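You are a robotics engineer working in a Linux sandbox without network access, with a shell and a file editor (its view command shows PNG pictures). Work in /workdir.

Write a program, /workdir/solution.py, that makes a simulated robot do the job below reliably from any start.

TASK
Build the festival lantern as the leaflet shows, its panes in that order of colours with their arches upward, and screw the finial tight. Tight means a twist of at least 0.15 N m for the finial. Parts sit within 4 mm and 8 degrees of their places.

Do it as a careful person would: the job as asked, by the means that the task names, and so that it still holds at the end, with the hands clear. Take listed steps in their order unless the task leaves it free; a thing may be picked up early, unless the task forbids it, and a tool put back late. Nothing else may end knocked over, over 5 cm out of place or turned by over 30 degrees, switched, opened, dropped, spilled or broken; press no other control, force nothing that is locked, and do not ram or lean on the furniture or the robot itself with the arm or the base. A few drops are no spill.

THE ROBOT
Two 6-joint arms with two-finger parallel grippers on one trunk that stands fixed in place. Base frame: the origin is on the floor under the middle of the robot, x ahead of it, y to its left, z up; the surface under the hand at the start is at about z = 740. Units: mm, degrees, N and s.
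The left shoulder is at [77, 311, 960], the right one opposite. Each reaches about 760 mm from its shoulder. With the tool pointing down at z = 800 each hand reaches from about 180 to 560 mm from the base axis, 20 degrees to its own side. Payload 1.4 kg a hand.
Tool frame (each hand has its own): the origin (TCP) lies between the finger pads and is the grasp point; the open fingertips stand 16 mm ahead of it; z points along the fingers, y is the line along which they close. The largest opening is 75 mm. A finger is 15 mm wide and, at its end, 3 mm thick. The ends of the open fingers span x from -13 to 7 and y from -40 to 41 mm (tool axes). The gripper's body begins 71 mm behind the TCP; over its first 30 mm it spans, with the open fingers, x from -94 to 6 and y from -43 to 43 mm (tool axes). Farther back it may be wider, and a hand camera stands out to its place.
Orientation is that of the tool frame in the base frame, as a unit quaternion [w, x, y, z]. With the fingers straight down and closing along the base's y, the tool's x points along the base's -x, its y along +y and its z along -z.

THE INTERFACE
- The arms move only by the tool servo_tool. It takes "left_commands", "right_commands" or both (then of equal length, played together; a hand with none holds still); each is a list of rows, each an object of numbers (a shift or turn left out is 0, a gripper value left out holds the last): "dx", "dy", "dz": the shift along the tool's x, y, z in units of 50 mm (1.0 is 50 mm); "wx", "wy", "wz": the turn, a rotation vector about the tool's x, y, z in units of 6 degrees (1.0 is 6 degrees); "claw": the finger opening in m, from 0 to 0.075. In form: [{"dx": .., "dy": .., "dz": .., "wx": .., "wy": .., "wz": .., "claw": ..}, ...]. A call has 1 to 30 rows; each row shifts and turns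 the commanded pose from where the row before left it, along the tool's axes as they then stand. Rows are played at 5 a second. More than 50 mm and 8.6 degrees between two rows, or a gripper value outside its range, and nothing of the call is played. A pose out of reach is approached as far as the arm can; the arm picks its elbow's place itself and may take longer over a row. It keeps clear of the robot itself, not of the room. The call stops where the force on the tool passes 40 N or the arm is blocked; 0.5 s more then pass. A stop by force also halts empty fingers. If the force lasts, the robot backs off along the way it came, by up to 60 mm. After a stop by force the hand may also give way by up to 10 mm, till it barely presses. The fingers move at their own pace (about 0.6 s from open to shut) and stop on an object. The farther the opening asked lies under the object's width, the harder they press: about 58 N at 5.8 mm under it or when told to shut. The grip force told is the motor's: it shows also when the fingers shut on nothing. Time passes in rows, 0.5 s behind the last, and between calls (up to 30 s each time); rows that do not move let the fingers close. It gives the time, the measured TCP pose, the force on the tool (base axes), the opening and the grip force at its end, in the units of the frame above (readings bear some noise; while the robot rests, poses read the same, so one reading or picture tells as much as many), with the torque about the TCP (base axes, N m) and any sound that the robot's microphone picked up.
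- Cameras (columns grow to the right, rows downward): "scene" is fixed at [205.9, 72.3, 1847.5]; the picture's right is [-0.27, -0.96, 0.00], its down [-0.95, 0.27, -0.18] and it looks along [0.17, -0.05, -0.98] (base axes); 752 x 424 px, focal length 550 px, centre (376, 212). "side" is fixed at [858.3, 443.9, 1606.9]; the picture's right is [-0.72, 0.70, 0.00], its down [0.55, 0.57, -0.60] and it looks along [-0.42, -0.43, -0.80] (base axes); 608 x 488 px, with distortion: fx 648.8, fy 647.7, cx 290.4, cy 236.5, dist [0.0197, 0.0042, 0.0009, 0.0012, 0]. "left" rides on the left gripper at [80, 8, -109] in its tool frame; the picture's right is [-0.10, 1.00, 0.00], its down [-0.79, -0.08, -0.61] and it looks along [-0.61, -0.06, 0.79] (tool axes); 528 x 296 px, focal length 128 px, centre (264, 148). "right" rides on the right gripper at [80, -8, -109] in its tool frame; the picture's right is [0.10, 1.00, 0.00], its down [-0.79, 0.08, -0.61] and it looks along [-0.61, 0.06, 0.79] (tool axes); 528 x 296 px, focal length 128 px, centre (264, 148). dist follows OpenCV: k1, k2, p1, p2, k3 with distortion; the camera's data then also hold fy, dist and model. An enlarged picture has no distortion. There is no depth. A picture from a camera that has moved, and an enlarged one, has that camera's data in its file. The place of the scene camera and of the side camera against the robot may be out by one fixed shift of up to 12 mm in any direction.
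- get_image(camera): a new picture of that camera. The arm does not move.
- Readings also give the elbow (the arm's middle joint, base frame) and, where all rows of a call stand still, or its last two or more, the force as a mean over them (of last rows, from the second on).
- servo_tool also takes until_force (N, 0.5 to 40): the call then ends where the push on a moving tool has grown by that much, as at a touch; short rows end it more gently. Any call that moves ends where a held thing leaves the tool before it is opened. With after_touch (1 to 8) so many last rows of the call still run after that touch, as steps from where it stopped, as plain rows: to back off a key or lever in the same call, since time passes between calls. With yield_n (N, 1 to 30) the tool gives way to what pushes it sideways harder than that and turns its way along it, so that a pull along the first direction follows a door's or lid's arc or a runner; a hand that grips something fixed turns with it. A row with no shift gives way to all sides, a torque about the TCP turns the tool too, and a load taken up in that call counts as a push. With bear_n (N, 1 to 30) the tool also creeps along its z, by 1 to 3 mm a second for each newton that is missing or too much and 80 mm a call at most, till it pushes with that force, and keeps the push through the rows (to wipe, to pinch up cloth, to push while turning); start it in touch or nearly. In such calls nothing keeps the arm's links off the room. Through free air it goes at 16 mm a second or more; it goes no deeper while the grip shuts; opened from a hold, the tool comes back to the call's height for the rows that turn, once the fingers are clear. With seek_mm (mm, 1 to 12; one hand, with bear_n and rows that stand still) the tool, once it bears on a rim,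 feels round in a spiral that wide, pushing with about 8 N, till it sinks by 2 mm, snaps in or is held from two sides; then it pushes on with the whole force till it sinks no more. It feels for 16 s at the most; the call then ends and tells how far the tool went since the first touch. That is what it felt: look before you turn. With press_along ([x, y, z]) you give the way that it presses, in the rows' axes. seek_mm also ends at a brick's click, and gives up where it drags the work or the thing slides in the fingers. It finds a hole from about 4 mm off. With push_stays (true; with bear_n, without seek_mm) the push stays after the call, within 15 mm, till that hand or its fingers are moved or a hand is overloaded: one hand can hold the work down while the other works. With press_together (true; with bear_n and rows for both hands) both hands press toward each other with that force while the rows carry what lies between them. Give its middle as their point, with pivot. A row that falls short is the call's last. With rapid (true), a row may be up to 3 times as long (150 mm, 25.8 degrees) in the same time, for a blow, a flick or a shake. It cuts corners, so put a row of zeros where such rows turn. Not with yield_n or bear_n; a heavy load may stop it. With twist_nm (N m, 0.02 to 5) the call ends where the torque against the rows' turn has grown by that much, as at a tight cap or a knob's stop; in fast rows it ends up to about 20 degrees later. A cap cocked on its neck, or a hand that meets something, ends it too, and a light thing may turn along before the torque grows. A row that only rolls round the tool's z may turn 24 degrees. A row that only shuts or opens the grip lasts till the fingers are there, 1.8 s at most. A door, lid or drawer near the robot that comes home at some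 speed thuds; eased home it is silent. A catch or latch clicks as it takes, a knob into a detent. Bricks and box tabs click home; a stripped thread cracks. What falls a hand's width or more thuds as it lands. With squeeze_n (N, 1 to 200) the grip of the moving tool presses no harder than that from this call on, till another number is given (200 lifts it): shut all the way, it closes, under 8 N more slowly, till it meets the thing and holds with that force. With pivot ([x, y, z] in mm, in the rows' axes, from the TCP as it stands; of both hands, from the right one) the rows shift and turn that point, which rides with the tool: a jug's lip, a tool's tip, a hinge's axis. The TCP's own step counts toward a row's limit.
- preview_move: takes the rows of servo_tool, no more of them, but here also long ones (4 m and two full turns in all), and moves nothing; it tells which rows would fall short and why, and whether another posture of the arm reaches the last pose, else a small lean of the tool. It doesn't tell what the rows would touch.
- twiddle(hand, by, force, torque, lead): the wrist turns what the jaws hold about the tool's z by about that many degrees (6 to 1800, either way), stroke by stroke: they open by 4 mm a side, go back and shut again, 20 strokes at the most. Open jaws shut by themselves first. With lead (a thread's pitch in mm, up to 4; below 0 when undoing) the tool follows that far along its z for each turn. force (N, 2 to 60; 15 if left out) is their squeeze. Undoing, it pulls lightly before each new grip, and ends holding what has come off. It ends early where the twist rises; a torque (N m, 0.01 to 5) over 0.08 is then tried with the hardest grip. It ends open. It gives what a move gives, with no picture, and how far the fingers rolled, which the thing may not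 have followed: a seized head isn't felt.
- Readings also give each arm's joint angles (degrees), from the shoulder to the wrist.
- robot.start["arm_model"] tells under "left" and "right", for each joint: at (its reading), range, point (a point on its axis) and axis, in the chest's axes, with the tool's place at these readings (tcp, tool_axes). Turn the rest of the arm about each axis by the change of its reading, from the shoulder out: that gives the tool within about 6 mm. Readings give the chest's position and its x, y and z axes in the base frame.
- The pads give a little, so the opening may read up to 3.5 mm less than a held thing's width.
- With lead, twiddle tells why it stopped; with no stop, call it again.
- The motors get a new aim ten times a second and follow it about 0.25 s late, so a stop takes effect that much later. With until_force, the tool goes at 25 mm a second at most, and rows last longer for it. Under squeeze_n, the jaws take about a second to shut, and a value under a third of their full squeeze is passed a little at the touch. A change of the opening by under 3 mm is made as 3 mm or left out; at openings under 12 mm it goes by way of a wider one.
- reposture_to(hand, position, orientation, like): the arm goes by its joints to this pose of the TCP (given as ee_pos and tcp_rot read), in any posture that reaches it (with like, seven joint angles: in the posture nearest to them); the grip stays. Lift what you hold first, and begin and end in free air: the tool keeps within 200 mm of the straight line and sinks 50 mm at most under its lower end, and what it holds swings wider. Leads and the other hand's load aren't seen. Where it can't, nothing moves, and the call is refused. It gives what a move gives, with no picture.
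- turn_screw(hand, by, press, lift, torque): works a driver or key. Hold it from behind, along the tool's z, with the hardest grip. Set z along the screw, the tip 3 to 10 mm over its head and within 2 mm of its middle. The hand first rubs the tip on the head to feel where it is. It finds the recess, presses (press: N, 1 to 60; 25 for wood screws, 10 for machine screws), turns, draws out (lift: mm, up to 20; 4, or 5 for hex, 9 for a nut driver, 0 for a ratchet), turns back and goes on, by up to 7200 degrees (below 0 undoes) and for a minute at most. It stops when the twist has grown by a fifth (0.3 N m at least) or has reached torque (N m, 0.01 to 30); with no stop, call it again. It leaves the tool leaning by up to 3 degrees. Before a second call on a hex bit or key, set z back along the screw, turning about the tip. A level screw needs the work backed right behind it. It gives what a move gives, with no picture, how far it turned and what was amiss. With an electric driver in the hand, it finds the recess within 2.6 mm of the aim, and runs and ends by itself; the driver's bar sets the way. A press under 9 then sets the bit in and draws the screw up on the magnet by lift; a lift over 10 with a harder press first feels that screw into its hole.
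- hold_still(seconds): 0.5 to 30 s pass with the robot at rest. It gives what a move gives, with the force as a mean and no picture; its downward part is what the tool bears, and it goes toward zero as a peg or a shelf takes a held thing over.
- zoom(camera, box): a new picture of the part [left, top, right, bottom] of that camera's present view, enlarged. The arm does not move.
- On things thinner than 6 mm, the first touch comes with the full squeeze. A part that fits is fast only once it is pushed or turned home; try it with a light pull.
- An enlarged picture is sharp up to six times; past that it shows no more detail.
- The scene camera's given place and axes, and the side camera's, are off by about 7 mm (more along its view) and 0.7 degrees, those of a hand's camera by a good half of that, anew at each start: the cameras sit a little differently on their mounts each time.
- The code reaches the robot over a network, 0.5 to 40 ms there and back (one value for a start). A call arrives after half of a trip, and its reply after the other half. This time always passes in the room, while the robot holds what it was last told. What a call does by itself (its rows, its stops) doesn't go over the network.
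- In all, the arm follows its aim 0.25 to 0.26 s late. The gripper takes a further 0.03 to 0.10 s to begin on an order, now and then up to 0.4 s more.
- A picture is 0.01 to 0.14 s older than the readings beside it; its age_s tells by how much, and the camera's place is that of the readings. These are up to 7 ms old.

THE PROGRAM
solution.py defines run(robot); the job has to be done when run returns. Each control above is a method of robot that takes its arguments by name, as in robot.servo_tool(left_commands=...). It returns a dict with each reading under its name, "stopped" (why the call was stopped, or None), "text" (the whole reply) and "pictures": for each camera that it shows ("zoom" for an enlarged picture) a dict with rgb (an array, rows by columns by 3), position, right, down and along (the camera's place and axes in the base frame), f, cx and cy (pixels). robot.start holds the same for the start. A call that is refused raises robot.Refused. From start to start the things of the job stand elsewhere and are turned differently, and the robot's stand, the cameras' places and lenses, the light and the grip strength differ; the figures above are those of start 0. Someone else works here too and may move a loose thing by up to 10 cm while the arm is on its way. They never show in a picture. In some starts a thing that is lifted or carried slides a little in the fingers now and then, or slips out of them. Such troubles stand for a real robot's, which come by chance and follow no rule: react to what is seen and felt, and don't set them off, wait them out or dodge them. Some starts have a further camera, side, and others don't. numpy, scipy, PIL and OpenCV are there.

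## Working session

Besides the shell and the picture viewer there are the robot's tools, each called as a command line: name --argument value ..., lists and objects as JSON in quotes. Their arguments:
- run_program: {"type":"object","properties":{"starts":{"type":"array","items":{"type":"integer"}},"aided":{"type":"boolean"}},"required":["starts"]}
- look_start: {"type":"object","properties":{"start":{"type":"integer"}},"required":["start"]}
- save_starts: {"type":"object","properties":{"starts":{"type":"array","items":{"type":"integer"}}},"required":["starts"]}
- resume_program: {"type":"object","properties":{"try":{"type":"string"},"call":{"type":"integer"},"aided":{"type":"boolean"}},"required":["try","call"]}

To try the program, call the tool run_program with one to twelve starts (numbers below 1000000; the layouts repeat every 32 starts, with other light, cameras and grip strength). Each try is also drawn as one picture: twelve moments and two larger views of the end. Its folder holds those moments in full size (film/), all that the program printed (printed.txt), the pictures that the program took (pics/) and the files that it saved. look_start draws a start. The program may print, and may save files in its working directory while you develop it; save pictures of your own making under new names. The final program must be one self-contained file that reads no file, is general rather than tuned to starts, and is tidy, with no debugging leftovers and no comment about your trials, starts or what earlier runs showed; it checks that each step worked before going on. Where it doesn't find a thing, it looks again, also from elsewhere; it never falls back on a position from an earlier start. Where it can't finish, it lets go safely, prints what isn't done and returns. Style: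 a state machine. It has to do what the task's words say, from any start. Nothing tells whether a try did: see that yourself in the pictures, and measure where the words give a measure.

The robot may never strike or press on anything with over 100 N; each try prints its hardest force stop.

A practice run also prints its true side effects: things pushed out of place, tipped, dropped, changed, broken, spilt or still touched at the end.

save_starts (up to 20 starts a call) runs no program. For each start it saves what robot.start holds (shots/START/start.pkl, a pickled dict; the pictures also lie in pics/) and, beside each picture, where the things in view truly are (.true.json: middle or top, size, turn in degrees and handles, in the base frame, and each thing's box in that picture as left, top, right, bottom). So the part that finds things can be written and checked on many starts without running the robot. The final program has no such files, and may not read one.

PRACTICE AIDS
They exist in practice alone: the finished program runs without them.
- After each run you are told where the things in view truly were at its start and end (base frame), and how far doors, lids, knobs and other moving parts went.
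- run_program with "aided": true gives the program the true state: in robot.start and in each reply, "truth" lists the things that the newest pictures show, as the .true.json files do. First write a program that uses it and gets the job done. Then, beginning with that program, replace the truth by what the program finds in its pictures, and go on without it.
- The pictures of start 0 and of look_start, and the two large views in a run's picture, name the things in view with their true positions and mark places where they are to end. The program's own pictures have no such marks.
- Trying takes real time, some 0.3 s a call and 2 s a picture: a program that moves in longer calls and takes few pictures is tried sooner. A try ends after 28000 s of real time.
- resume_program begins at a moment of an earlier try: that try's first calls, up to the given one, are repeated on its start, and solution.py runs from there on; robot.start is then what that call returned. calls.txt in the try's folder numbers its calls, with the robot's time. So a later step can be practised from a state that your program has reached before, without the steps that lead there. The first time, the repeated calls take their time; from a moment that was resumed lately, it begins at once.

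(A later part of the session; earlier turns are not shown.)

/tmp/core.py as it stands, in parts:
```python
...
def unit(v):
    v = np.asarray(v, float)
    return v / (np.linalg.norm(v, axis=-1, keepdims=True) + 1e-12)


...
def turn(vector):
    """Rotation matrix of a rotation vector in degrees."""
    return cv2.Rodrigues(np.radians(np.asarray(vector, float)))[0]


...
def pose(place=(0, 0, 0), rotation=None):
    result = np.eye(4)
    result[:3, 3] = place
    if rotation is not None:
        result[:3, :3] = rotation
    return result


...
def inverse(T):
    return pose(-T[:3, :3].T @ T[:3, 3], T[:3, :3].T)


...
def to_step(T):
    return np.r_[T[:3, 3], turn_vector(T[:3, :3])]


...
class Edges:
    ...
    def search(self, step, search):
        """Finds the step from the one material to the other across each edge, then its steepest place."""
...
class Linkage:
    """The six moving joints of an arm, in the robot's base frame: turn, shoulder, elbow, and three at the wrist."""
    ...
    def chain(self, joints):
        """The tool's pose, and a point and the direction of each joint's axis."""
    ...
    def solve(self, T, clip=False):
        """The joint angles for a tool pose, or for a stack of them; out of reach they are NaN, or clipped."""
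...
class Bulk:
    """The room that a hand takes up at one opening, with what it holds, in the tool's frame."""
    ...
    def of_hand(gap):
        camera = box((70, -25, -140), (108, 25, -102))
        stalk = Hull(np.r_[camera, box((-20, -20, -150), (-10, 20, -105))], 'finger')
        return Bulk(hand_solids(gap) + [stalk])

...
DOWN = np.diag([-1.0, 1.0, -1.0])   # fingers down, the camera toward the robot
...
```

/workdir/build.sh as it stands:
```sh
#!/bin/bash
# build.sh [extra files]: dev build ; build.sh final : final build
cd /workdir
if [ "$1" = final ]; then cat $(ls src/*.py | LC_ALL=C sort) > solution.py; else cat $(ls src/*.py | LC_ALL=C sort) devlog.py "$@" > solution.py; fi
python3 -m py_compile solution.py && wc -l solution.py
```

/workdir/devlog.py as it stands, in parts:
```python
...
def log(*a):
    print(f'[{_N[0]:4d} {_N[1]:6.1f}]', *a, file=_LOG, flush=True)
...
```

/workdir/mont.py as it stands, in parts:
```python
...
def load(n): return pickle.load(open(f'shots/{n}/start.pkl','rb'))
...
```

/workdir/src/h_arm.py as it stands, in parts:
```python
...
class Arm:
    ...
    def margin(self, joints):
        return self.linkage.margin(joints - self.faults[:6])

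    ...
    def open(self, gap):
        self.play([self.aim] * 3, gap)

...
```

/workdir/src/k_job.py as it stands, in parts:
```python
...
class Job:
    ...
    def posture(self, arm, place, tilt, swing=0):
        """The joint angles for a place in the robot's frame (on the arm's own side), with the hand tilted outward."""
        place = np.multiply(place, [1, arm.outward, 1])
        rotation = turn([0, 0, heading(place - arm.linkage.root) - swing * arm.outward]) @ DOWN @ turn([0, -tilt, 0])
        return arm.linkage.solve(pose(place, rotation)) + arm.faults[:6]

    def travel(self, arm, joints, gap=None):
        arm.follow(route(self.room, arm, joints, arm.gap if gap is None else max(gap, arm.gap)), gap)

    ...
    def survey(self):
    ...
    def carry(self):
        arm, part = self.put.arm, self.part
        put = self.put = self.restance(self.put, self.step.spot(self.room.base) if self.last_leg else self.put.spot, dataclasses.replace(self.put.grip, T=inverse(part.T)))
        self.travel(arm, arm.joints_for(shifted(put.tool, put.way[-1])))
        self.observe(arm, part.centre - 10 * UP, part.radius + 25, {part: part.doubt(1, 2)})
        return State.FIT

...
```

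```bash
cd /workdir && cat > a016b.py <<'EOF'
import pickle, numpy as np, collections
np.set_printoptions(precision=1, suppress=True, linewidth=200)
for s in (1,7):
    D=pickle.load(open(f'runs/016_start{s}/rel.pkl','rb'))
    for r in D:
        if 'post' not in r: continue
        pre=r.get('pre')
        W=r.get('W'); 
        t=np.degrees(W[:2,2]) if W is not None else None
        print(s,r['p'][0],r.get('n'),r.get('g'),'pre',*(pre or ()),'vis',t, (W[:3,3]-r['seat'][:3,3]) if W is not None else '','post',*r['post'],'F',r.get('F'),'!' if r.get('bad') else '')
EOF
python3 a016b.py | cut -c1-170 | head -90
```

```text
1 f None None pre vis None  post [-0.6 -0.  -0. ] -120.0 0 F None 
1 A 0 0 pre [0.  0.4 0.2] -122.0 1 vis [-0.2  0.3] [ 0.4  0.2 -0.2] post [-0.7 -0.3 -0. ] -121.0 0 F [-1.2 -0.4  4.3] 
1 D 0 1 pre [-0.3  0.1  1.2] -122.0 3 vis [1.6 1.3] [ 0.2  0.4 -0.2] post [8.3 5.2 5. ] -127.0 11 F [0.8 0.6 0.9] !
1 f None None pre vis None  post [-0.3  0.1 -0. ] -120.0 0 F None 
1 C 1 1 pre [-0.8  1.1  0.5] -116.0 2 vis [ 1.3 -1. ] [ 0.4 -0.1 -0.5] post [ 0.5 -0.5  1. ] -170.0 6 F [-1.2 -0.5  7.9] 
1 B 1 0 pre [-3.1  0.   0.9] -178.0 2 vis [ 2.2 -0.7] [ 1.1 -1.1 -0.8] post [-0.6 -1.6 -0. ] -178.0 0 F [-0.9 -0.2  1.5] 
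1 D 1 1 pre [-1.2 -1.3  0.5] -180.0 2 vis [ 1.5 -1.3] [ 0.5 -0.  -0.4] post [-0.3 -1.2 -0. ] -180.0 0 F [ 0.5 -1.4  3.3] 
1 A 1 1 pre [-1.2 -1.2  0.2] -178.0 1 vis [-0.3 -0.2] [ 0.2  0.3 -0.2] post [-0.2 -0.9 -0. ] -178.0 0 F [-1.3  0.6  4.4] 
1 A 1 0 pre [-0.2 -1.2  0.3] 179.0 0 vis [-0.2 -0.1] [ 0.2  0.4 -0.3] post [-0.1 -0.7 -0. ] 179.0 0 F [-0.4  0.   3.7] 
1 A 1 0 pre [-0.3 -0.3  0.4] -171.0 0 vis [0.1 0.4] [ 0.2  0.2 -0.4] post [-0.1 -0.7 -0. ] -171.0 0 F [-0.3  0.7  4.2] 
1 B 1 0 pre [-0.5  0.1  0.6] -168.0 1 vis [ 1.1 -0.8] [ 0.4 -0.  -0.6] post [1.2 1.1 1. ] -154.0 3 F [-1.3  2.4  2.2] 
1 f None None pre vis None  post [-1.   0.4 -0. ] -119.0 0 F None 
1 D 2 1 pre [-0.9  0.7  0.7] -120.0 2 vis [ 1.  -1.4] [ 0.9 -0.2 -0.7] post [-0.1  0.3 -0. ] -120.0 0 F [ 0.  -0.4  0.8] 
1 C 2 1 pre [-3.5  2.4  0.4] -119.0 5 vis [-1.6  0.9] [ 7.8 -5.1  0.6] post [ 77.5 -58.3 -65. ] -93.0 99 F [-2.5  0.6  6.4] !
1 f None None pre vis None  post [-0.5 -0.3 -0. ] -129.0 0 F None 
1 C 3 0 pre [-0.2  0.2  0.3] -133.0 1 vis [-0.3 -0.4] [-0.1  0.1 -0.3] post [-0.5  0.1 -0. ] -133.0 0 F [ 0.2  0.2 11.1] 
1 B 3 1 pre [-0.9 -0.3  0.8] -131.0 1 vis [-0.3 -0.6] [-0.3 -0.3 -0.8] post [-0.4 -0.1 -0. ] -131.0 0 F [ 0.8 -1.3  2.1] 
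1 C 3 1 pre [-0.7  0.5  0.3] -126.0 1 vis [ 0.1 -0.3] [ 0.2 -0.2 -0.3] post [-0.4  0.2 -0. ] -126.0 0 F [-0.8  0.6 10.4] 
1 D 3 0 pre [-0.6 -0.5  0.5] -127.0 1 vis [-0.2 -0.7] [ 0.4  0.1 -0.5] post [-0.4  0.2 -0. ] -127.0 0 F [-1.9  0.4  2.5] 
1 C 3 0 pre [-0.1  0.6  0.4] -134.0 1 vis [-0.5 -0.5] [ 0.   0.1 -0.4] post [-0.5  0.4 -0. ] -134.0 0 F [-0.5  0.8 10.6] 
1 C 3 1 pre [-0.1  0.3  0.5] -126.0 0 vis [ 0.2 -0.1] [ 0.3 -0.1 -0.5] post [ 0.3 -0.  -0. ] -126.0 0 F [-3.5  2.   9.6] 
1 B 3 0 pre [0.2 0.1 0.6] -131.0 0 vis [ 0.2 -0.3] [-0.2 -0.1 -0.6] post [-0.8 -0.3 -0. ] -131.0 0 F [-0.2  0.4  4. ] 
1 A 3 1 pre [-0.8  0.2  0.4] -131.0 0 vis [-0.1  0.2] [-0.1  0.1 -0.4] post [ 0.1  0.5 -0. ] -131.0 0 F [-0.9  1.4  3.3] 
1 D 3 1 pre [-0.6  0.1  0.5] -127.0 1 vis [ 0.4 -0.8] [ 0.3  0.1 -0.5] post [ 0.  -0.5 -0. ] -128.0 0 F [-2.1  1.2  1.3] 
1 D 3 0 pre [-0.2  0.2  0.3] -130.0 0 vis [ 0.1 -0.1] [ 0.2  0.3 -0.3] post [-0.1  0.4 -0. ] -130.0 0 F [-1.1 -0.1  1.4] 
1 C 3 1 pre [-0.5  0.1  0.1] -130.0 1 vis [ 0.2 -0.5] [ 0.1 -0.3 -0.2] post [-0.1 -0.6 -0. ] -130.0 0 F [-0.8  0.2 11.6] 
1 A 3 0 pre [-0.1 -0.7  0.1] -132.0 1 vis [-0.8 -0.3] [-0.2  0.4 -0.1] post [-0.   0.5 -0. ] -132.0 0 F [ 0.3 -0.4  5.9] 
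1 C 3 1 pre [-0.3  0.3  0.8] -135.0 1 vis [ 0.1 -0.7] [ 0.1 -0.2 -0.9] post [-0.1  0.6 -0. ] -135.0 0 F [-0.7  1.  12.5] 
1 D 3 1 pre [-0.8  1.2  1.4] -126.0 0 vis [ 0.4 -0.3] [ 0.3 -0.3 -1.4] post [-0.   0.6 -0. ] -126.0 0 F [ 0.4 -0.4  2.3] 
1 A 3 1 pre [ 0.2 -0.1  0. ] -127.0 0 vis [-0.2  0.5] [-0.2  0.2 -0.1] post [-0.2  0.5 -0. ] -127.0 0 F [-0.2 -0.3  3.8] 
1 B 3 0 pre [-0.5 -0.3  1.5] -124.0 1 vis [-0.7  0.1] [ 0.1 -0.2 -1.5] post [ 0.1 -0.5 -0. ] -124.0 0 F [ 0.6 -0.9  1.6] 
1 A 3 1 pre [ 0.3 -0.8  0.6] -130.0 0 vis [-0.5 -0.1] [ 0.2  0.2 -0.6] post [-0.   0.4 -0. ] -130.0 0 F [ 0.5 -1.   4.8] 
1 B 3 0 pre [-0.2  0.2  0.8] -129.0 1 vis [ 0.3 -0.5] [-0.1 -0.4 -0.8] post [-0.1 -0.6 -0. ] -129.0 0 F [-0.5  1.3  2.4] 
1 B 3 1 pre [-0.   0.3  0.6] -129.0 1 vis [ 1.  -0.9] [-0.1 -0.2 -0.7] post [-0.1 -0.6 -0. ] -129.0 0 F [-2.3  0.2  3.2] 
1 C 3 1 pre [-0.2 -0.9  2. ] -134.0 0 vis [ 0.2 -0.6] [-0.3  1.  -2. ] post [-0.3 -0.6 -0. ] -134.0 0 F [-2.2  1.4  9.9] 
1 A 3 1 pre [-0.5 -0.6  0.5] -125.0 0 vis [0.3 0.6] [ 0.1 -0.4 -0.5] post [-0.1 -0.5 -0. ] -125.0 0 F [-0.3 -0.1  4.2] 
1 C 3 1 pre [ 0.1 -0.4  0.1] -132.0 1 vis [-0.1 -0.2] [-0.3  0.2 -0.2] post [-0.2 -0.3 -0. ] -132.0 0 F [-2.1  1.  12.1] 
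1 f None None pre vis None  post [-0.6  0.6 -0. ] -115.0 0 F None 
1 C 4 0 pre [-2.5  2.1  0.1] -115.0 5 vis [-1.2  2. ] [ 6.9 -5.5  0.9] post [ 85.9  35.2 -62. ] -118.0 90 F [-2.6  1.6  9.9] !
1 f None None pre vis None  post [0.2 0.4 0. ] -117.0 0 F None 
1 D 5 1 pre [0.4 0.9 0.6] -107.0 2 vis [ 1.5 -0.6] [ 0.3 -0.  -0.6] post [1.  0.3 0. ] -107.0 0 F [0.  1.4 3.2] 
1 C 5 0 pre [0.4 0.2 0.8] -118.0 0 vis [ 0.4 -0.1] [ 0.  -0.1 -0.8] post [ 0.1 -0.   0. ] -118.0 0 F [-1.3  0.8 14.4] 
1 A 5 0 pre [0.8 0.2 0.7] -111.0 0 vis [-0.3  0.1] [ 0.  -0.  -0.7] post [0.5 0.1 0. ] -111.0 0 F [-1.2  1.5  3.4] 
1 A 5 0 pre [0.3 0.5 0.4] -116.0 1 vis [-1.   0.1] [ 0.1  0.4 -0.4] post [ 0.6 -0.1  0. ] -117.0 0 F [-0.3  0.3  3.4] 
1 B 5 0 pre [0.7 0.7 0.8] -105.0 1 vis [ 0.6 -0.7] [ 0.3  0.2 -0.8] post [0.5 0.2 0. ] -105.0 0 F [-0.7 -0.3  2.5] 
1 A 5 1 pre [0.3 0.7 0.4] -106.0 0 vis [-0.3  0.2] [ 0.4  0.4 -0.4] post [0.4 0.1 0. ] -106.0 0 F [-0.6 -1.1  6. ] 
1 D 5 1 pre [-1.4  2.2  1.4] -115.0 3 vis [0.4 0.7] [ 3.3 -2.8 -0.4] post [ 0.2 -0.2  0. ] -117.0 0 F [ 0.5 -0.2  3.6] 
1 A 5 1 pre [-0.2  0.8  1. ] -112.0 0 vis [0.1 0.2] [ 0.1 -0.4 -1. ] post [0.2 0.5 0. ] -112.0 0 F [ 0.6 -0.6  4. ] 
1 B 5 1 pre [-0.1  0.6  0.7] -110.0 2 vis [ 1.2 -0.7] [ 0.2 -0.3 -0.7] post [ 63.5 -16.4 -38. ] 157.0 83 F [-0.3 -0.2  4. ] !
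7 f None None pre vis None  post [-0.2  0.1 -0. ] -134.0 0 F None 
7 B 1 0 pre [0.4 0.3 0.1] -130.0 1 vis [-0.4  0.9] [ 0.7  0.  -0.1] post [-0.2  1.1 -0. ] -130.0 0 F [-1.6 -0.3  1.7] 
7 D 1 1 pre [0.2 0.3 0.1] -130.0 2 vis [0.9 0.9] [ 0.7  0.1 -0.1] post [-7.4 -6.9  5. ] -107.0 13 F [-1.5 -0.2  2.1] !
7 f None None pre vis None  post [-0.1  0.3 -0.1] -111.0 0 F None 
7 B 2 0 pre [-0.   0.8 -0. ] -112.0 1 vis [-0.1  0.6] [-0.2 -0.1 -0. ] post [-0.2  0.2 -0.1] -112.0 0 F [-0.7  0.   0.7] 
7 D 2 1 pre [ 0.4 -0.   0. ] -103.0 2 vis [0.1 0.6] [ 0.2  0.5 -0.1] post [-0.2  0.1 -0.1] -103.0 0 F [ 1.2 -0.3  1.3] 
7 D 2 0 pre [-0.2  0.1  0.1] -106.0 1 vis [-0.1  0.9] [ 0.   0.3 -0.2] post [-0.   0.6 -0.1] -104.0 0 F [-1.5 -0.9  1.5] 
7 B 2 0 pre [ 0.  -0.1  0. ] -111.0 0 vis [-0.4  0.4] [ 0.3  0.2 -0.1] post [-0.   0.3 -0.1] -111.0 0 F [-0.5  0.1  1.5] 
7 D 2 1 pre [-0.1  0.2  0.2] -105.0 2 vis [0.6 0.5] [ 0.4  0.7 -0.3] post [-45.9  -1.9 -40.1] -94.0 99 F [-0.3 -0.5  0.6] !
7 f None None pre vis None  post [0.9 0.2 0. ] -122.0 0 F None 
7 B 3 0 pre [1.1 0.2 0.1] -123.0 1 vis [0.7 0.2] [ 0.2 -0.1 -0.1] post [1.  0.3 0. ] -123.0 0 F [-1.6  1.4  1.6] 
7 A 3 1 pre [1.1 0.2 0.2] -118.0 0 vis [-0.6  0.1] [ 0.3 -0.  -0.2] post [0.9 0.4 0. ] -118.0 0 F [-0.4 -0.5  4.4] 
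7 B 3 0 pre [1.3 0.4 0.2] -121.0 2 vis [ 1.2 -0.8] [ 0.4 -0.4 -0.1] post [0.8 0.3 0. ] -121.0 0 F [ 1.4 -0.7  2.2] 
7 A 3 0 pre [1.6 0.8 0.1] -119.0 1 vis [-0.1  0.8] [ 0.4 -0.2 -0.1] post [0.8 0.3 0. ] -119.0 0 F [-1.1  1.4  2.1] 
7 B 3 0 pre [1.2 0.5 0.8] -138.0 2 vis [ 1.7 -0.1] [-0.  -0.1  0.2] post [0.7 1.2 0. ] -138.0 0 F [-1.5  0.8  1.1] 
7 B 3 0 pre [0.3 1.  0.5] -135.0 1 vis [ 0.9 -0.7] [ 0.6 -0.2 -0.4] post [-0.7 -1.3  0. ] 162.0 1 F [-1.2  1.3  1.2] 
7 f None None pre vis None  post [ 0.1  0.1 -0.1] -116.0 0 F None 
7 A 4 1 pre [ 1.  -0.3  0.1] -115.0 0 vis [-0.4  0.4] [ 0.5 -0.1 -0.2] post [ 1.2  0.1 -0.1] -115.0 0 F [0.2 0.2 4. ] 
7 A 4 0 pre [0.8 0.4 0. ] -111.0 1 vis [-0.1  0.9] [ 0.4 -0.1 -0.1] post [ 0.   0.1 -0.1] -111.0 0 F [0.2 0.3 1.8] 
7 B 4 0 pre [0.7 0.4 0.1] -115.0 2 vis [ 1.1 -0.5] [ 0.3  0.1 -0.1] post [-0.  -0.  -0.1] -115.0 0 F [-0.1  0.3  1. ] 
7 B 4 1 pre [0.7 0.7 0.3] -113.0 0 vis [-0.   0.6] [ 0.3 -0.2 -0.3] post [ 1.  -0.  -0.1] -113.0 0 F [-0.8  0.2  1.1] 
7 B 4 0 pre [0.6 0.2 0.2] -110.0 1 vis [ 0.7 -0. ] [ 0.8 -0.2 -0.2] post [ 0.9  0.  -0.1] -110.0 0 F [-0.3 -0.7  1.7] 
7 D 4 0 pre [0.4 0.6 0.1] -118.0 2 vis [ 1.1 -0.5] [ 0.4 -0.1 -0.2] post [  0.4 -38.2 -40.1] -127.0 99 F [-0.4  0.7  1.7] !
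7 f None None pre vis None  post [ 0.4 -0.  -0. ] -127.0 0 F None 
7 D 5 0 pre [0.9 1.  0.3] -127.0 2 vis [ 0.8 -0.9] [ 0.8 -0.1 -0.3] post [ 0.4  0.1 -0. ] -127.0 0 F [-0.9  1.3  2.1] 
7 A 5 1 pre [0.4 0.1 0.3] -125.0 0 vis [-0.8 -0.1] [ 0.7  0.1 -0.3] post [ 0.3  0.1 -0. ] -125.0 0 F [0.3 0.4 1.6] 
7 C 5 0 pre [0.3 0.4 0.2] -126.0 1 vis [ 0.3 -0.3] [ 0.7 -0.  -0.2] post [ 0.3  0.1 -0. ] -126.0 0 F [-4.5  2.4 11.8] 
7 A 5 1 pre [1.2 0.  0.4] -130.0 0 vis [-0.4 -0. ] [ 0.6  0.2 -0.4] post [ 1.3  0.2 -0. ] -130.0 0 F [-1.8  0.   2.4] 
7 A 5 0 pre [0.6 0.6 0.3] -132.0 0 vis [-0.6  0.2] [ 0.4  0.3 -0.3] post [ 0.5  1.2 -0. ] -132.0 0 F [-0.6 -0.3  0. ] 
7 B 5 1 pre [0.4 0.1 0.3] -135.0 0 vis [-0.7  0.1] [ 0.7 -0.  -0.3] post [ 1.5  0.2 -0. ] -135.0 0 F [ 0.1 -0.5  0.4] 
7 C 5 0 pre [0.9 0.4 0.5] -123.0 0 vis [-0.6 -0.2] [ 0.9 -0.  -0.5] post [ 1.1  0.2 -0. ] -123.0 0 F [-4.1  2.3 10.7] 
7 B 5 0 pre [1.  0.5 0.2] -131.0 1 vis [-0.1  0.5] [ 0.3  0.2 -0.2] post [ 0.2  1.2 -0. ] -131.0 0 F [-1.6 -0.1  1. ] 
7 D 5 1 pre [1.2 0.6 0.3] -135.0 1 vis [ 0.6 -0.7] [ 0.6  0.1 -0.3] post [-2.4 -4.1  2. ] -126.0 6 F [-0.2  0.4  0.9] !
```

```bash
cd /workdir
for s in 0 1 2 7; do echo S$s; python3 - <<EOF
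import re
L=open('runs/016_start$s/log.txt').read().split('\n')
for i,l in enumerate(L):
    if 'STATE check' in l and 'pillar' in l:
        j=i
        while 'claw 3' not in L[j]: j-=1
        pre=L[j-1]; pl=[x for x in L[j-4:j] if 'play' in x][-1]
        post=[x for x in L[i:i+4] if 'pillar [' in x][0]
        print(re.search(r'ax\[.*?\]',pre).group(0), re.search(r'tilt \d+',pre).group(0), re.search(r'F \[.*?\]',pl).group(0), '->', re.search(r'est-true.*?tilt \d+',post).group(0), re.search(r'sup .*',post).group(0))
EOF
done; grep -n -B14 SETBACK runs/016_start9/log.txt | cut -c1-220
```

```text
S0
ax[0.05 0.2 ] tilt 1 F [-2.1 -1.3  7. ] -> est-true [-0.18 -0.45  0.34] tilt 0 sup 103/0.79
ax[-0.23 -0.38] tilt 1 F [-2.5 -0.8  6.3] -> est-true [-0.24 -0.7   0.05] tilt 0 sup 89/0.72
ax[ 0.09 -0.12] tilt 0 F [-1.8  1.2  1.7] -> est-true [0.18 0.07 0.07] tilt 0 sup 102/0.78
ax[-0.38  0.01] tilt 0 F [-0.8  0.8  3.6] -> est-true [-1.32  1.18  1.09] tilt 0 sup 71/0.68
ax[-0.02 -0.05] tilt 1 F [-1.3  1.   5.9] -> est-true [-0.69  1.37  0.96] tilt 0 sup 88/0.77
ax[ 0.05 -0.05] tilt 1 F [-1.8  1.1  6.4] -> est-true [-1.9   1.57  0.92] tilt 0 sup 97/0.84
S1
ax[-0.3  0. ] tilt 1 F [-2.4 -1.2  2.1] -> est-true [ 0.05 -0.31  0.07] tilt 0 sup 106/0.81
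ax[ 0.01 -0.32] tilt 1 F [-0.7  1.1  2.2] -> est-true [-0.32  0.12  0.12] tilt 0 sup 92/0.80
ax[-0.29 -0.41] tilt 0 F [0.6 0.3 4.5] -> est-true [ 0.54 -0.12 -0.11] tilt 0 sup 87/0.75
ax[ 0.01 -0.03] tilt 0 F [0.4 0.4 6. ] -> est-true [-0.63  2.33  1.73] tilt 0 sup 64/0.68
ax[0.14 0.18] tilt 0 F [0.3 0.6 0. ] -> est-true [ 0.95 -0.62 -0.73] tilt 0 sup 82/0.74
ax[0.27 0.34] tilt 1 F [ 0.3 -0.5  3.5] -> est-true [-1.31  0.49  0.75] tilt 0 sup 69/0.69
S2
ax[0.4  0.43] tilt 1 F [-0.8 -0.7  4.1] -> est-true [-1.1  -0.16  0.78] tilt 0 sup 98/0.77
ax[ 0.2 -0.2] tilt 1 F [-0.7 -0.3  6.1] -> est-true [-1.61 -0.71  1.38] tilt 0 sup 99/0.82
ax[0.11 0.06] tilt 2 F [-3.2 -1.3  3.7] -> est-true [-12.09  -6.94  -2.77] tilt 15 sup 56/0.44
ax[-0.49 -0.54] tilt 1 F [ 0.  -0.5  2.5] -> est-true [-0.91 -1.28  0.53] tilt 0 sup 103/0.83
ax[-0.24 -0.27] tilt 1 F [ 0.6 -0.9  3. ] -> est-true [-1.06 -1.42  0.95] tilt 0 sup 115/0.89
ax[-1.12  1.04] tilt 6 F [-1.4  2.1  6.8] -> est-true [  9.88 -10.89   2.85] tilt 11 sup 10/0.07
S7
ax[0.46 0.32] tilt 1 F [-1.7 -2.2  0.1] -> est-true [-0.62 -0.64  0.36] tilt 0 sup 103/0.82
ax[0.22 0.11] tilt 2 F [-0.9 -0.3  3.8] -> est-true [-0.79 -0.77  0.51] tilt 0 sup 111/0.82
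ax[ 0.23 -0.21] tilt 1 F [-0.5  0.   3.2] -> est-true [-1.39  0.45  0.17] tilt 0 sup 99/0.83
ax[0.48 0.08] tilt 1 F [-1.   0.2  2.1] -> est-true [-0.8   0.62  0.4 ] tilt 0 sup 83/0.72
ax[ 0.08 -0.16] tilt 1 F [-1.3  1.   3.4] -> est-true [-1.24  0.77  0.3 ] tilt 0 sup 103/0.86
76-[  73   68.9]       candle [-205.82 -305.94   -2.14] ax[-21.02  -0.05] | est-true [-0.36  0.03  0.04] tilt 22 moved [ 0.   -0.08  0.15 -0.16  0.09 -0.  ] sup 83/0.88
77-[  74   71.7]    play r n10 claw None  tcp [-181.27 -300.98   58.99] err [34.75  7.4  32.47] 5.02 F [ 0.1 -0.1  0.2] M [-0.01 -0.03 -0.01] gap 56.0
78-[  76   71.7]  obs23 r tcp [-181.64 -300.89   59.17] d [ 0.36  0.07 -0.2  -0.03 -0.05 -0.07] sup 350/0.77 0.3s
79-[  76   71.7]       candle [-205.95 -305.82   -1.98] ax[-21.24  -0.21] | est-true [-0.58  0.09  0.16] tilt 22 moved [-0.06  0.13  0.2   0.16 -0.23 -0.  ] sup 82/0.80
80-[  77   73.9]    play r n7 claw None  tcp [-188.45 -298.92   54.25] err [33.69  7.9  31.32] 5.12 F [ 0.6 -0.6  1. ] M [0.   0.02 0.01] gap 56.0
81-[  79   73.9]  obs24 r tcp [-188.11 -298.91   54.24] d [-0.34  0.03  0.02 -0.02 -0.1  -0.03] sup 330/0.72 0.5s
82-[  79   73.9]       candle [-205.96 -305.74   -1.96] ax[-21.24  -0.24] | est-true [-0.6   0.15  0.18] tilt 22 moved [-0.01  0.08  0.02  0.03  0.   -0.  ] sup 70/0.67
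83-[  80   76.1]    play r n6 claw None  tcp [-187.96 -300.08   55.34] err [34.3   7.15 32.38] 5.04 F [ 0.8 -0.6  0.9] M [-0.02  0.    0.01] gap 56.0
84-[  82   76.1]  obs25 r tcp [-188.18 -299.98   55.13] d [ 0.22  0.07  0.2  -0.01  0.   -0.08] sup 328/0.72 0.4s
85-[  82   76.1]       candle [-205.96 -305.88   -1.73] ax[-21.43  -0.02] | est-true [-0.68  0.12  0.38] tilt 22 moved [ 0.09 -0.13  0.22 -0.23 -0.21  0.  ] sup 70/0.67
86-[  83   78.3]    play r n6 claw None  tcp [-187.78 -300.88   54.48] err [34.65  6.55 31.35] 4.94 F [-0.5  0.  -0.3] M [-0.03  0.    0.01] gap 56.0
87-[  85   78.3]  obs26 r tcp [-187.97 -300.87   54.51] d [ 0.19 -0.01 -0.04 -0.    0.01  0.12] sup 316/0.71 0.4s
88-[  85   78.3]       candle [-206.03 -305.8    -1.85] ax[-21.54  -0.06] | est-true [-0.8   0.17  0.24] tilt 22 moved [-0.11  0.08 -0.09  0.04 -0.12 -0.  ] sup 69/0.66
89-[  86   82.4]    play r n6 claw 0 {'squeeze_n': 30.0} tcp [-187.9  -300.     54.72] err [34.76  7.45 31.54] 4.80 F [ 0.8 -0.5  0.5] M [-0.02 -0.05  0.01] gap 0.0
90:[  86   82.4] SETBACK the fingers have missed the candle
```

```bash
cd /workdir && sed -n 62,76p runs/016_start9/log.txt | cut -c1-250; sed -n 60,75p runs/016_start9/calls.txt | cut -c1-400; ls runs/016_start9 | head -50
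```

```text
[  64   59.7]       holder [ 1.04  0.67 14.55] ax[-0.81 -0.94] | est-true [ 0.91  1.55 -1.45] tilt 0 moved [ 0.17  0.25 -0.58 -0.11  0.95  0.  ] sup 67/0.96
[  65   61.8]    play r n5 claw None  tcp [-5.08 -5.21 68.3 ] err [-0.3  -0.94 -3.02] 0.31 F [ 0.4  0.9 -0.6] M [0.01 0.01 0.02] gap 64.0
[  65   61.8] STATE check holder
[  67   61.8]  obs20 r tcp [-5.78 -5.15 67.71] d [ 0.61  0.5   0.48 -0.14  0.13  0.06] sup 1169/0.88 0.5s
[  67   61.8]       holder [ 1.    0.94 13.9 ] ax[-0.26 -0.41] | est-true [ 0.95  1.9  -2.1 ] tilt 0 moved [-0.21  0.17 -0.66 -0.76  0.08 -0.  ] sup 60/0.96
[  67   61.8] STATE choose holder
[  67   61.8] STATE plan candle
[  67   61.8]    take r at [-206. -307.   -2.] tilt3 w38 c2.2 q[-15.   4. 155.  21.  87.  -5.] | put r at [ 0.  0. 19.] tilt20 w38 c5.1 q[26. 50. 82. 50. 69. 85.]
[  67   61.8] STATE fetch candle
[  68   67.2]    play r n21 claw 56.0  tcp [-184.82 -300.95  106.05] err [30.41  5.9   5.63] 4.41 F [0. 0. 1.] M [-0.02 -0.02  0.  ] gap 56.0
[  70   67.2]  obs21 r tcp [-184.39 -301.18  107.1 ] d [-0.48 -0.14 -1.05 -0.06 -0.2   0.24] sup 280/0.79 0.4s
[  70   67.2]       candle [-205.77 -305.87   -2.29] ax[-21.1   -0.21] | est-true [-0.34  0.04 -0.12] tilt 22 moved [ 0.44  0.68 -0.21  1.65 -0.82  0.99] sup 68/0.88
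[  71   68.9]    play r n6 claw None  tcp [-185.65 -302.14   89.33] err [35.72  6.17 30.64] 4.91 F [1.6 0.5 0.5] M [-0.01  0.01  0.01] gap 56.0
[  73   68.9]  obs22 r tcp [-185.61 -302.03   89.34] d [-0.03  0.11  0.    0.06 -0.13  0.03] sup 319/0.76 0.3s
[  73   68.9]       candle [-205.82 -305.94   -2.14] ax[-21.02  -0.05] | est-true [-0.36  0.03  0.04] tilt 22 moved [ 0.   -0.08  0.15 -0.16  0.09 -0.  ] sup 83/0.88
60 57.8 s get_image
61 57.8 s zoom
62 59.7 s servo_tool
63 59.7 s get_image
64 59.7 s zoom
65 61.8 s servo_tool
66 61.8 s get_image
67 61.9 s zoom
68 67.2 s servo_tool
69 67.2 s get_image
70 67.3 s zoom
71 68.9 s servo_tool
72 68.9 s get_image
73 68.9 s zoom
74 71.7 s servo_tool
75 71.7 s get_image
calls.txt
film
film.png
log.txt
o001.jpg
o002.jpg
o003.jpg
o004.jpg
o005.jpg
o006.jpg
o007.jpg
o008.jpg
o009.jpg
o010.jpg
o011.jpg
o012.jpg
o013.jpg
o014.jpg
o015.jpg
o016.jpg
o017.jpg
o018.jpg
o019.jpg
o020.jpg
o021.jpg
o022.jpg
o023.jpg
o024.jpg
o025.jpg
o026.jpg
obs.pkl
pics
printed.txt
solution.py
```

```bash
cd /workdir && cat > x2.py <<'EOF'
def experiment(job):
    job.survey(); rng=np.random.default_rng(int(abs(job.robot.start['left_ee_pos'][0]*10))); D=[]
    arm=job.arms[1]; job.travel(arm,job.posture(arm,(330,300,960),10))
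    while len(D)<500:
        p=[rng.uniform(130,340),rng.uniform(-620,150),rng.uniform(755,900)]
        T=pose(p,turn([0,0,rng.uniform(-180,180)])@DOWN@turn([0,-rng.uniform(-60,60),0]))
        q=arm.linkage.solve(T)
        if arm.linkage.margin(q)<3: continue
        way=[arm.linkage.chain(j)[0] for j in np.linspace(arm.linkage.solve(arm.aim),q,7)]
        rows=[dict(zip(arm.ROW,map(float,to_step(inverse(a)@b)/[50,50,50,6,6,6]))) for a,b in zip(way,way[1:])]
        try: r=job.robot.r.preview_move(right_commands=rows); t=r['text']; keys={k:v for k,v in r.items() if k not in('text','pictures')}
        except Exception as e: t='ERR '+str(e); keys=None
        D.append((T,q,t,keys))
    _pickle.dump((D,arm.linkage.__dict__),open('prev.pkl','wb'))
    job.travel(arm,job.posture(arm,(300,336,860),0))
    T=arm.aim
    arm.robot=job.robot.r
    for k in range(4):
        r=job.robot.r.servo_tool(right_commands=[dict(dx=.3)]*3); log({k:v for k,v in r.items() if k!='pictures'})
EOF
./build.sh x2.py
```

```text
1699 solution.py
```

run_program --starts '[9]'

```text
start 9: the program ran to its end; ended at 26 s after 513 calls; force stops 0; side effects: none; picture: runs/017_start9/film.png
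truly, at the start (base frame, mm): lantern pillar middle [315.0, 115.0, 802.0], turned -90.0 degrees; lantern pane middle [315.0, 242.0, 792.0], turned -90.0 degrees; lantern pillar middle [390.0, 115.0, 802.0], turned -90.0 degrees; lantern pane middle [390.0, 322.0, 792.0], turned -90.0 degrees; lantern pillar middle [465.0, 115.0, 802.0], turned -90.0 degrees; lantern pane middle [390.0, 242.0, 792.0], turned -90.0 degrees; lantern pillar middle [315.0, 170.0, 802.0], turned -90.0 degrees; lantern pane middle [465.0, 322.0, 792.0], turned -90.0 degrees; lantern pillar middle [390.0, 170.0, 802.0], turned -90.0 degrees; lantern pane middle [465.0, 242.0, 792.0], turned -90.0 degrees; lantern pillar middle [465.0, 170.0, 802.0], turned -90.0 degrees; lantern pane middle [315.0, 322.0, 792.0], turned -90.0 degrees; candle holder middle [241.0, -38.0, 757.0], turned 87.0 degrees; battery candle middle [200.0, -336.0, 771.0], turned 48.0 degrees; roof ring middle [357.0, -230.0, 755.0], turned 98.0 degrees; lantern dome middle [422.0, -401.0, 794.0], turned 175.0 degrees
truly, at the end (base frame, mm): lantern pillar middle [315.0, 115.0, 802.0], turned -90.0 degrees; lantern pane middle [315.0, 242.0, 792.0], turned -90.0 degrees; lantern pillar middle [390.0, 115.0, 802.0], turned -90.0 degrees; lantern pane middle [390.0, 322.0, 792.0], turned -90.0 degrees; lantern pillar middle [465.0, 115.0, 802.0], turned -90.0 degrees; lantern pane middle [390.0, 242.0, 792.0], turned -90.0 degrees; lantern pillar middle [315.0, 170.0, 802.0], turned -90.0 degrees; lantern pane middle [465.0, 322.0, 792.0], turned -90.0 degrees; lantern pillar middle [390.0, 170.0, 802.0], turned -90.0 degrees; lantern pane middle [465.0, 242.0, 792.0], turned -90.0 degrees; lantern pillar middle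 [465.0, 170.0, 802.0], turned -90.0 degrees; lantern pane middle [315.0, 322.0, 792.0], turned -90.0 degrees; candle holder middle [241.0, -38.0, 757.0], turned 87.0 degrees; battery candle middle [200.0, -336.0, 771.0], turned 48.0 degrees; roof ring middle [357.0, -230.0, 755.0], turned 98.0 degrees; lantern dome middle [422.0, -401.0, 794.0], turned 175.0 degrees
```

```bash
cd /workdir && tail -5 runs/017_start9/log.txt | cut -c1-900; python3 - <<'EOF'
import pickle,re,collections
D,L=pickle.load(open('runs/017_start9/prev.pkl','rb'))
c=collections.Counter(re.sub(r'-?\d+(\.\d+)?','#',d[2])[:420] for d in D)
for k,v in c.most_common(8): print(v,repr(k))
print(D[0][3])
EOF
```

```text
[   9   22.8] {'stopped': None, 'text': "time_s: 23.9\nleft_ee_pos: [189.8, 499.6, 999.3]\nleft_tcp_rot: [0.001, -0.48, 0.877, 0.0]\nleft_ft_force: [0.3, 0.5, 0.0]\nleft_torque: [-0.01, 0.02, -0.04]\nleft_finger_gap: 75.0\nleft_gripper_force: 0.1\nleft_joint angles: [-57.1, 2.2, 0.0, 97.9, 79.8, 89.9, 0.2]\nleft_elbow: [75.9, 324.9, 1223.9]\nright_ee_pos: [256.3, -331.6, 859.3]\nright_tcp_rot: [-0.002, 0.077, 0.997, 0.0]\nright_ft_force: [1.3, -0.2, -0.1]\nright_torque: [0.02, 0.02, -0.02]\nright_finger_gap: 75.0\nright_gripper_force: 0.0\nright_joint angles: [-9.1, 1.0, 0.0, 132.3, 46.9, 90.0, -0.3]\nright_elbow: [84.1, -303.9, 1224.2]\nright joints allow a turn about the tool's z of: [120.0, -120.0]\nchest position: [0.2, 0.0, 960.0]\nchest axes: [[1.0, 0.0, 0.0], [0.0, 1.0, 0.0], [0.0, 0.0, 1.0]]", 'time_s': 23.9, 'left_ee_pos': [189.8, 499.6, 999.3], 'left_tcp_rot': [0.001, -0.48, 0.
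[   9   22.8] {'stopped': None, 'text': "time_s: 25.0\nleft_ee_pos: [189.8, 499.6, 999.3]\nleft_tcp_rot: [0.001, -0.48, 0.877, 0.0]\nleft_ft_force: [-0.6, 0.9, -0.1]\nleft_torque: [0.01, 0.0, -0.03]\nleft_finger_gap: 75.0\nleft_gripper_force: 0.0\nleft_joint angles: [-57.1, 2.2, 0.0, 97.9, 79.8, 89.9, 0.2]\nleft_elbow: [75.9, 324.9, 1223.9]\nright_ee_pos: [223.7, -326.2, 858.6]\nright_tcp_rot: [-0.002, 0.076, 0.997, 0.0]\nright_ft_force: [-0.5, -0.9, 0.2]\nright_torque: [0.0, 0.01, -0.02]\nright_finger_gap: 75.0\nright_gripper_force: 0.0\nright_joint angles: [-9.0, -6.3, 0.0, 139.5, 47.1, 90.0, -0.3]\nright_elbow: [51.0, -299.0, 1222.1]\nright hand out of reach, approached as far as the arm can: row 3 (row 3: the arm would meet the robot's body; short by 13.0 mm and 0.0 degrees)\nright joints allow a turn about the tool's z of: [130.0, -130.0]\nchest position: [0.2, 0.0, 960.0]\nchest ax
[   9   22.8] {'stopped': None, 'text': "time_s: 25.7\nleft_ee_pos: [189.8, 499.6, 999.3]\nleft_tcp_rot: [0.001, -0.48, 0.877, 0.0]\nleft_ft_force: [-0.1, 1.1, -0.2]\nleft_torque: [-0.03, 0.02, -0.01]\nleft_finger_gap: 75.0\nleft_gripper_force: 0.0\nleft_joint angles: [-57.1, 2.2, 0.0, 98.0, 79.8, 89.9, 0.2]\nleft_elbow: [75.9, 324.9, 1223.9]\nright_ee_pos: [223.6, -326.2, 858.6]\nright_tcp_rot: [-0.002, 0.076, 0.997, 0.0]\nright_ft_force: [0.2, 0.1, 0.2]\nright_torque: [-0.02, 0.04, -0.03]\nright_finger_gap: 75.0\nright_gripper_force: 0.1\nright_joint angles: [-9.0, -6.3, 0.0, 139.5, 47.1, 90.0, -0.3]\nright_elbow: [51.0, -299.0, 1222.1]\nright hand out of reach, approached as far as the arm can: row 1 (row 1: the arm would meet the robot's body; short by 14.0 mm and 0.0 degrees)\nright joints allow a turn about the tool's z of: [130.0, -130.0]\nchest position: [0.2, 0.0, 960.0]\nchest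 
[   9   22.8] {'stopped': None, 'text': "time_s: 26.4\nleft_ee_pos: [189.8, 499.6, 999.3]\nleft_tcp_rot: [0.001, -0.48, 0.877, 0.0]\nleft_ft_force: [0.5, -0.4, 0.7]\nleft_torque: [-0.01, -0.03, -0.02]\nleft_finger_gap: 75.0\nleft_gripper_force: 0.0\nleft_joint angles: [-57.1, 2.2, 0.0, 98.0, 79.8, 89.9, 0.2]\nleft_elbow: [75.9, 324.9, 1223.9]\nright_ee_pos: [223.6, -326.2, 858.5]\nright_tcp_rot: [-0.002, 0.076, 0.997, 0.0]\nright_ft_force: [-0.2, 0.2, 0.6]\nright_torque: [0.0, -0.02, -0.01]\nright_finger_gap: 75.0\nright_gripper_force: 0.1\nright_joint angles: [-9.0, -6.3, 0.0, 139.5, 47.1, 90.0, -0.3]\nright_elbow: [51.0, -299.0, 1222.1]\nright hand out of reach, approached as far as the arm can: row 1 (row 1: the arm would meet the robot's body; short by 14.0 mm and 0.0 degrees)\nright joints allow a turn about the tool's z of: [130.0, -130.0]\nchest position: [0.2, 0.0, 960.0]\nchest 
[   9   22.8] END cpu 8.257645605
331 'every row is in reach'
57 "right hand would fall short: row # (row #: the arm would meet the robot's body; short by # mm and # degrees; no clear posture reaches the last pose from here)"
49 "right hand would fall short: row #, # (row #: the arm would meet the robot's body; short by # mm and # degrees; no clear posture reaches the last pose from here)"
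39 "right hand would fall short: row # (row #: the arm would meet the robot's body; short by # mm and # degrees; no clear posture reaches the last pose from here; it does with the tool turned by [#, #, #] degrees about the base axes)"
13 "right hand would fall short: row #, #, # (row #: the arm would meet the robot's body; short by # mm and # degrees; no clear posture reaches the last pose from here)"
7 "right hand would fall short: row #, # (row #: the arm would meet the robot's body; short by # mm and # degrees; no clear posture reaches the last pose from here; it does with the tool turned by [#, #, #] degrees about the base axes)"
2 "right hand would fall short: row #, #, #, # (row #: the arm would meet the robot's body; short by # mm and # degrees; no clear posture reaches the last pose from here)"
2 "right hand would fall short: row #, #, # (row #: the arm would meet the robot's body; short by # mm and # degrees; no clear posture reaches the last pose from here; it does with the tool turned by [#, #, #] degrees about the base axes)"
{'stopped': None, 'right hand would fall short': "row 4, 5, 6 (row 4: the arm would meet the robot's body; short by 8.0 mm and 4.0 degrees; no clear posture reaches the last pose from here)"}
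```

```bash
cd /workdir && cat dev.py | head -30; cat > a017.py <<'EOF'
from dev import *
import pickle
D,Ld=pickle.load(open('runs/017_start9/prev.pkl','rb'))
L=Linkage.__new__(Linkage); L.__dict__=Ld
bad=np.array([d[2]!='every row is in reach' for d in D])
B=Bulk.of_hand(75)
P=[]
for T,q,t,_ in D:
    _,pts,_=L.chain(q); elbow,wrist,hinge=pts[2:5]; cr=carry(T,L.crossing)
    links=np.r_[np.linspace(elbow,wrist,8)[3:],np.linspace(wrist,cr,3)[1:],np.linspace(cr,cr+75*unit(hinge-cr),3)[1:]]
    P.append((carry(T,B.skin),links,pts))
print(L.root,L.points.round(),L.limits)
def boxd(p,lo,hi): return np.maximum(lo-p,p-hi).max(1).min()
def feats(x):
    a,zt,r,zs=x[:4]
    out=[]
    for s,l,pts in P:
        d1=min(boxd(s,np.array([-100,-x[4],600]),np.array([a,x[4],zt])),boxd(l,np.array([-100,-x[4],600]),np.array([a,x[4],zt]))-38)
        f=lambda p:np.maximum(np.hypot(p[:,0]-L.root[0],p[:,1]-L.root[1])-r,p[:,2]-zs).min()
        out.append((d1,min(f(s),f(l)-38)))
    return np.array(out)
from scipy.optimize import minimize
def loss(x):
    d=feats(x).min(1); return np.log1p(np.exp(np.clip(np.where(bad,d,-d)/3,-30,30))).sum()
r=minimize(loss,[163,853,75,1020,450],method='Nelder-Mead',options=dict(maxfev=350,initial_simplex=np.array([163,853,75,1020,450])+np.r_[np.zeros((1,5)),np.eye(5)*25])); print(r.x,r.fun)
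F=feats(r.x); d=F.min(1)
print('bad with d>0',np.sort(d[bad])[::-1][:25].round()); print('good with d<0',np.sort(d[~bad])[:25].round())
for i in np.argsort(-d*bad)[:8]: print(D[i][0][:3,3].round(),D[i][1].round(),F[i].round(),D[i][2][28:110])
EOF
python3 a017.py | head -50
```

```text
import os, pickle, json, glob, sys, time
_src=''.join(open(f).read() for f in sorted(glob.glob('/workdir/src/*.py')))
open('/tmp/core.py','w').write(_src)
exec(compile(_src,'/tmp/core.py','exec'))
np.set_printoptions(precision=2, suppress=True, linewidth=200)
ORIGIN={0:(465,-30),1:(465,20),2:(465,-80),3:(565,70),4:(465,-30),5:(465,20),6:(515,20),7:(515,-80),8:(465,-80),9:(415,-30),10:(465,-30),11:(515,20)}
def origin(n): return np.array([*ORIGIN[n%32],749.])
def q2R(q): return Rotation.from_quat([q[1],q[2],q[3],q[0]]).as_matrix()
def loadpic(f):
    c=json.load(open(f[:-4]+'.json')); c['rgb']=cv2.imread(f)[:,:,::-1].copy(); return c
def cam_pose(c):
    u,_,v=np.linalg.svd(np.array([c['right'],c['down'],c['along']],float).T); return pose(c['position'],u@v)
def overlay(view,scene,scale=2,match=None,spacing=3,only=None):
    im=cv2.resize(view.rgb[:,:,::-1],None,fx=scale,fy=scale,interpolation=cv2.INTER_CUBIC)
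    eye=view.camera.world[:3,3]
    for b in only or scene:
        if not b.solids: continue
        loc,d=view.outline(b,spacing); P=carry(b.world,loc); px=view.project(P); i=np.flatnonzero(view.inside(px))
        if not len(i): continue
        al=unit(view.project(P[i]+.01*d[i]@b.world[:3,:3].T)-px[i]); n=al[:,::-1]*[1,-1]
        dep,_,_=view.cast(scene,np.r_[px[i]-.004*n,px[i]+.004*n]); ok=np.abs(dep.reshape(2,-1).min(0)-np.linalg.norm(P[i]-eye,axis=1))<1.2
        for p in px[i][ok]:
            q=np.round((p+.5)*scale-.5).astype(int); im[q[1]:q[1]+1,q[0]:q[0]+1]=(0,255,0)
    if match:
        for e in match.edges:
            if e.view is view:
                for p,w,m in zip(e.found,e.weight,e.misses()):
                    if w>.3 and abs(m)>1.5: cv2.circle(im,tuple(np.round((p+.5)*scale-.5).astype(int)),1,(0,0,255),-1)
    return im
def sheet(ims,nc,out):
[  60.2 -300.   960. ] [[  60. -300.  919.]
 [  77. -289.  960.]
 [ 145. -247. 1212.]
 [ 359. -112. 1210.]
 [ 392.  -91. 1136.]
 [ 359. -112. 1101.]] [[-148.  173.]
 [ -88.  118.]
 [   2.  175.]
 [ -88.   88.]
 [   2.  178.]
 [-118.  118.]]
[155.92 856.46  63.69 998.6  427.29] 32.44699873997903
bad with d>0 [ 4.  2.  2.  1.  1.  1. -1. -1. -1. -1. -1. -2. -2. -2. -3. -3. -5. -5. -5. -5. -6. -6. -6. -7. -7.]
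good with d<0 [-14. -12.  -5.  -4.  -2.  -1.  -1.  -0.   2.   2.   2.   5.   5.   5.   5.   5.   6.   6.   6.   6.   7.   7.   7.   8.   8.]
[ 170. -214.  881.] [ 84. -16. 151.  58. 113. -61.] [8. 4.]  row 6 (row 6: the arm would meet the robot's body; short by 3.0 mm and 4.0 degree
[222.  57. 802.] [ 64.  30. 109.  25.  75. -42.] [  2. 137.]  row 6 (row 6: the arm would meet the robot's body; short by 8.0 mm and 2.0 degree
[ 141. -137.  875.] [ 83. -18. 145.  52. 125.  89.] [ 2. 45.]  row 6 (row 6: the arm would meet the robot's body; short by 9.0 mm and 2.0 degree
[ 202. -227.  838.] [ -4.  -7. 151.  42.  74.  66.] [ 1. 30.]  row 6 (row 6: the arm would meet the robot's body; short by 9.0 mm and 4.0 degree
[ 178. -429.  857.] [-72. -18. 151.  46.  50. -89.] [ 1. 34.]  row 6 (row 6: the arm would meet the robot's body; short by 6.0 mm and 2.0 degree
[208. -60. 831.] [ 58.  11. 128.  30.  90.  -2.] [ 1. 84.]  row 6 (row 6: the arm would meet the robot's body; short by 7.0 mm and 1.0 degree
[ 162. -587.  802.] [-82.   8. 150. -11.  60. -38.] [40. 60.] 
[193. 134. 872.] [ 63.  38.  82.  52.  49. -77.] [  6. 184.] 
```

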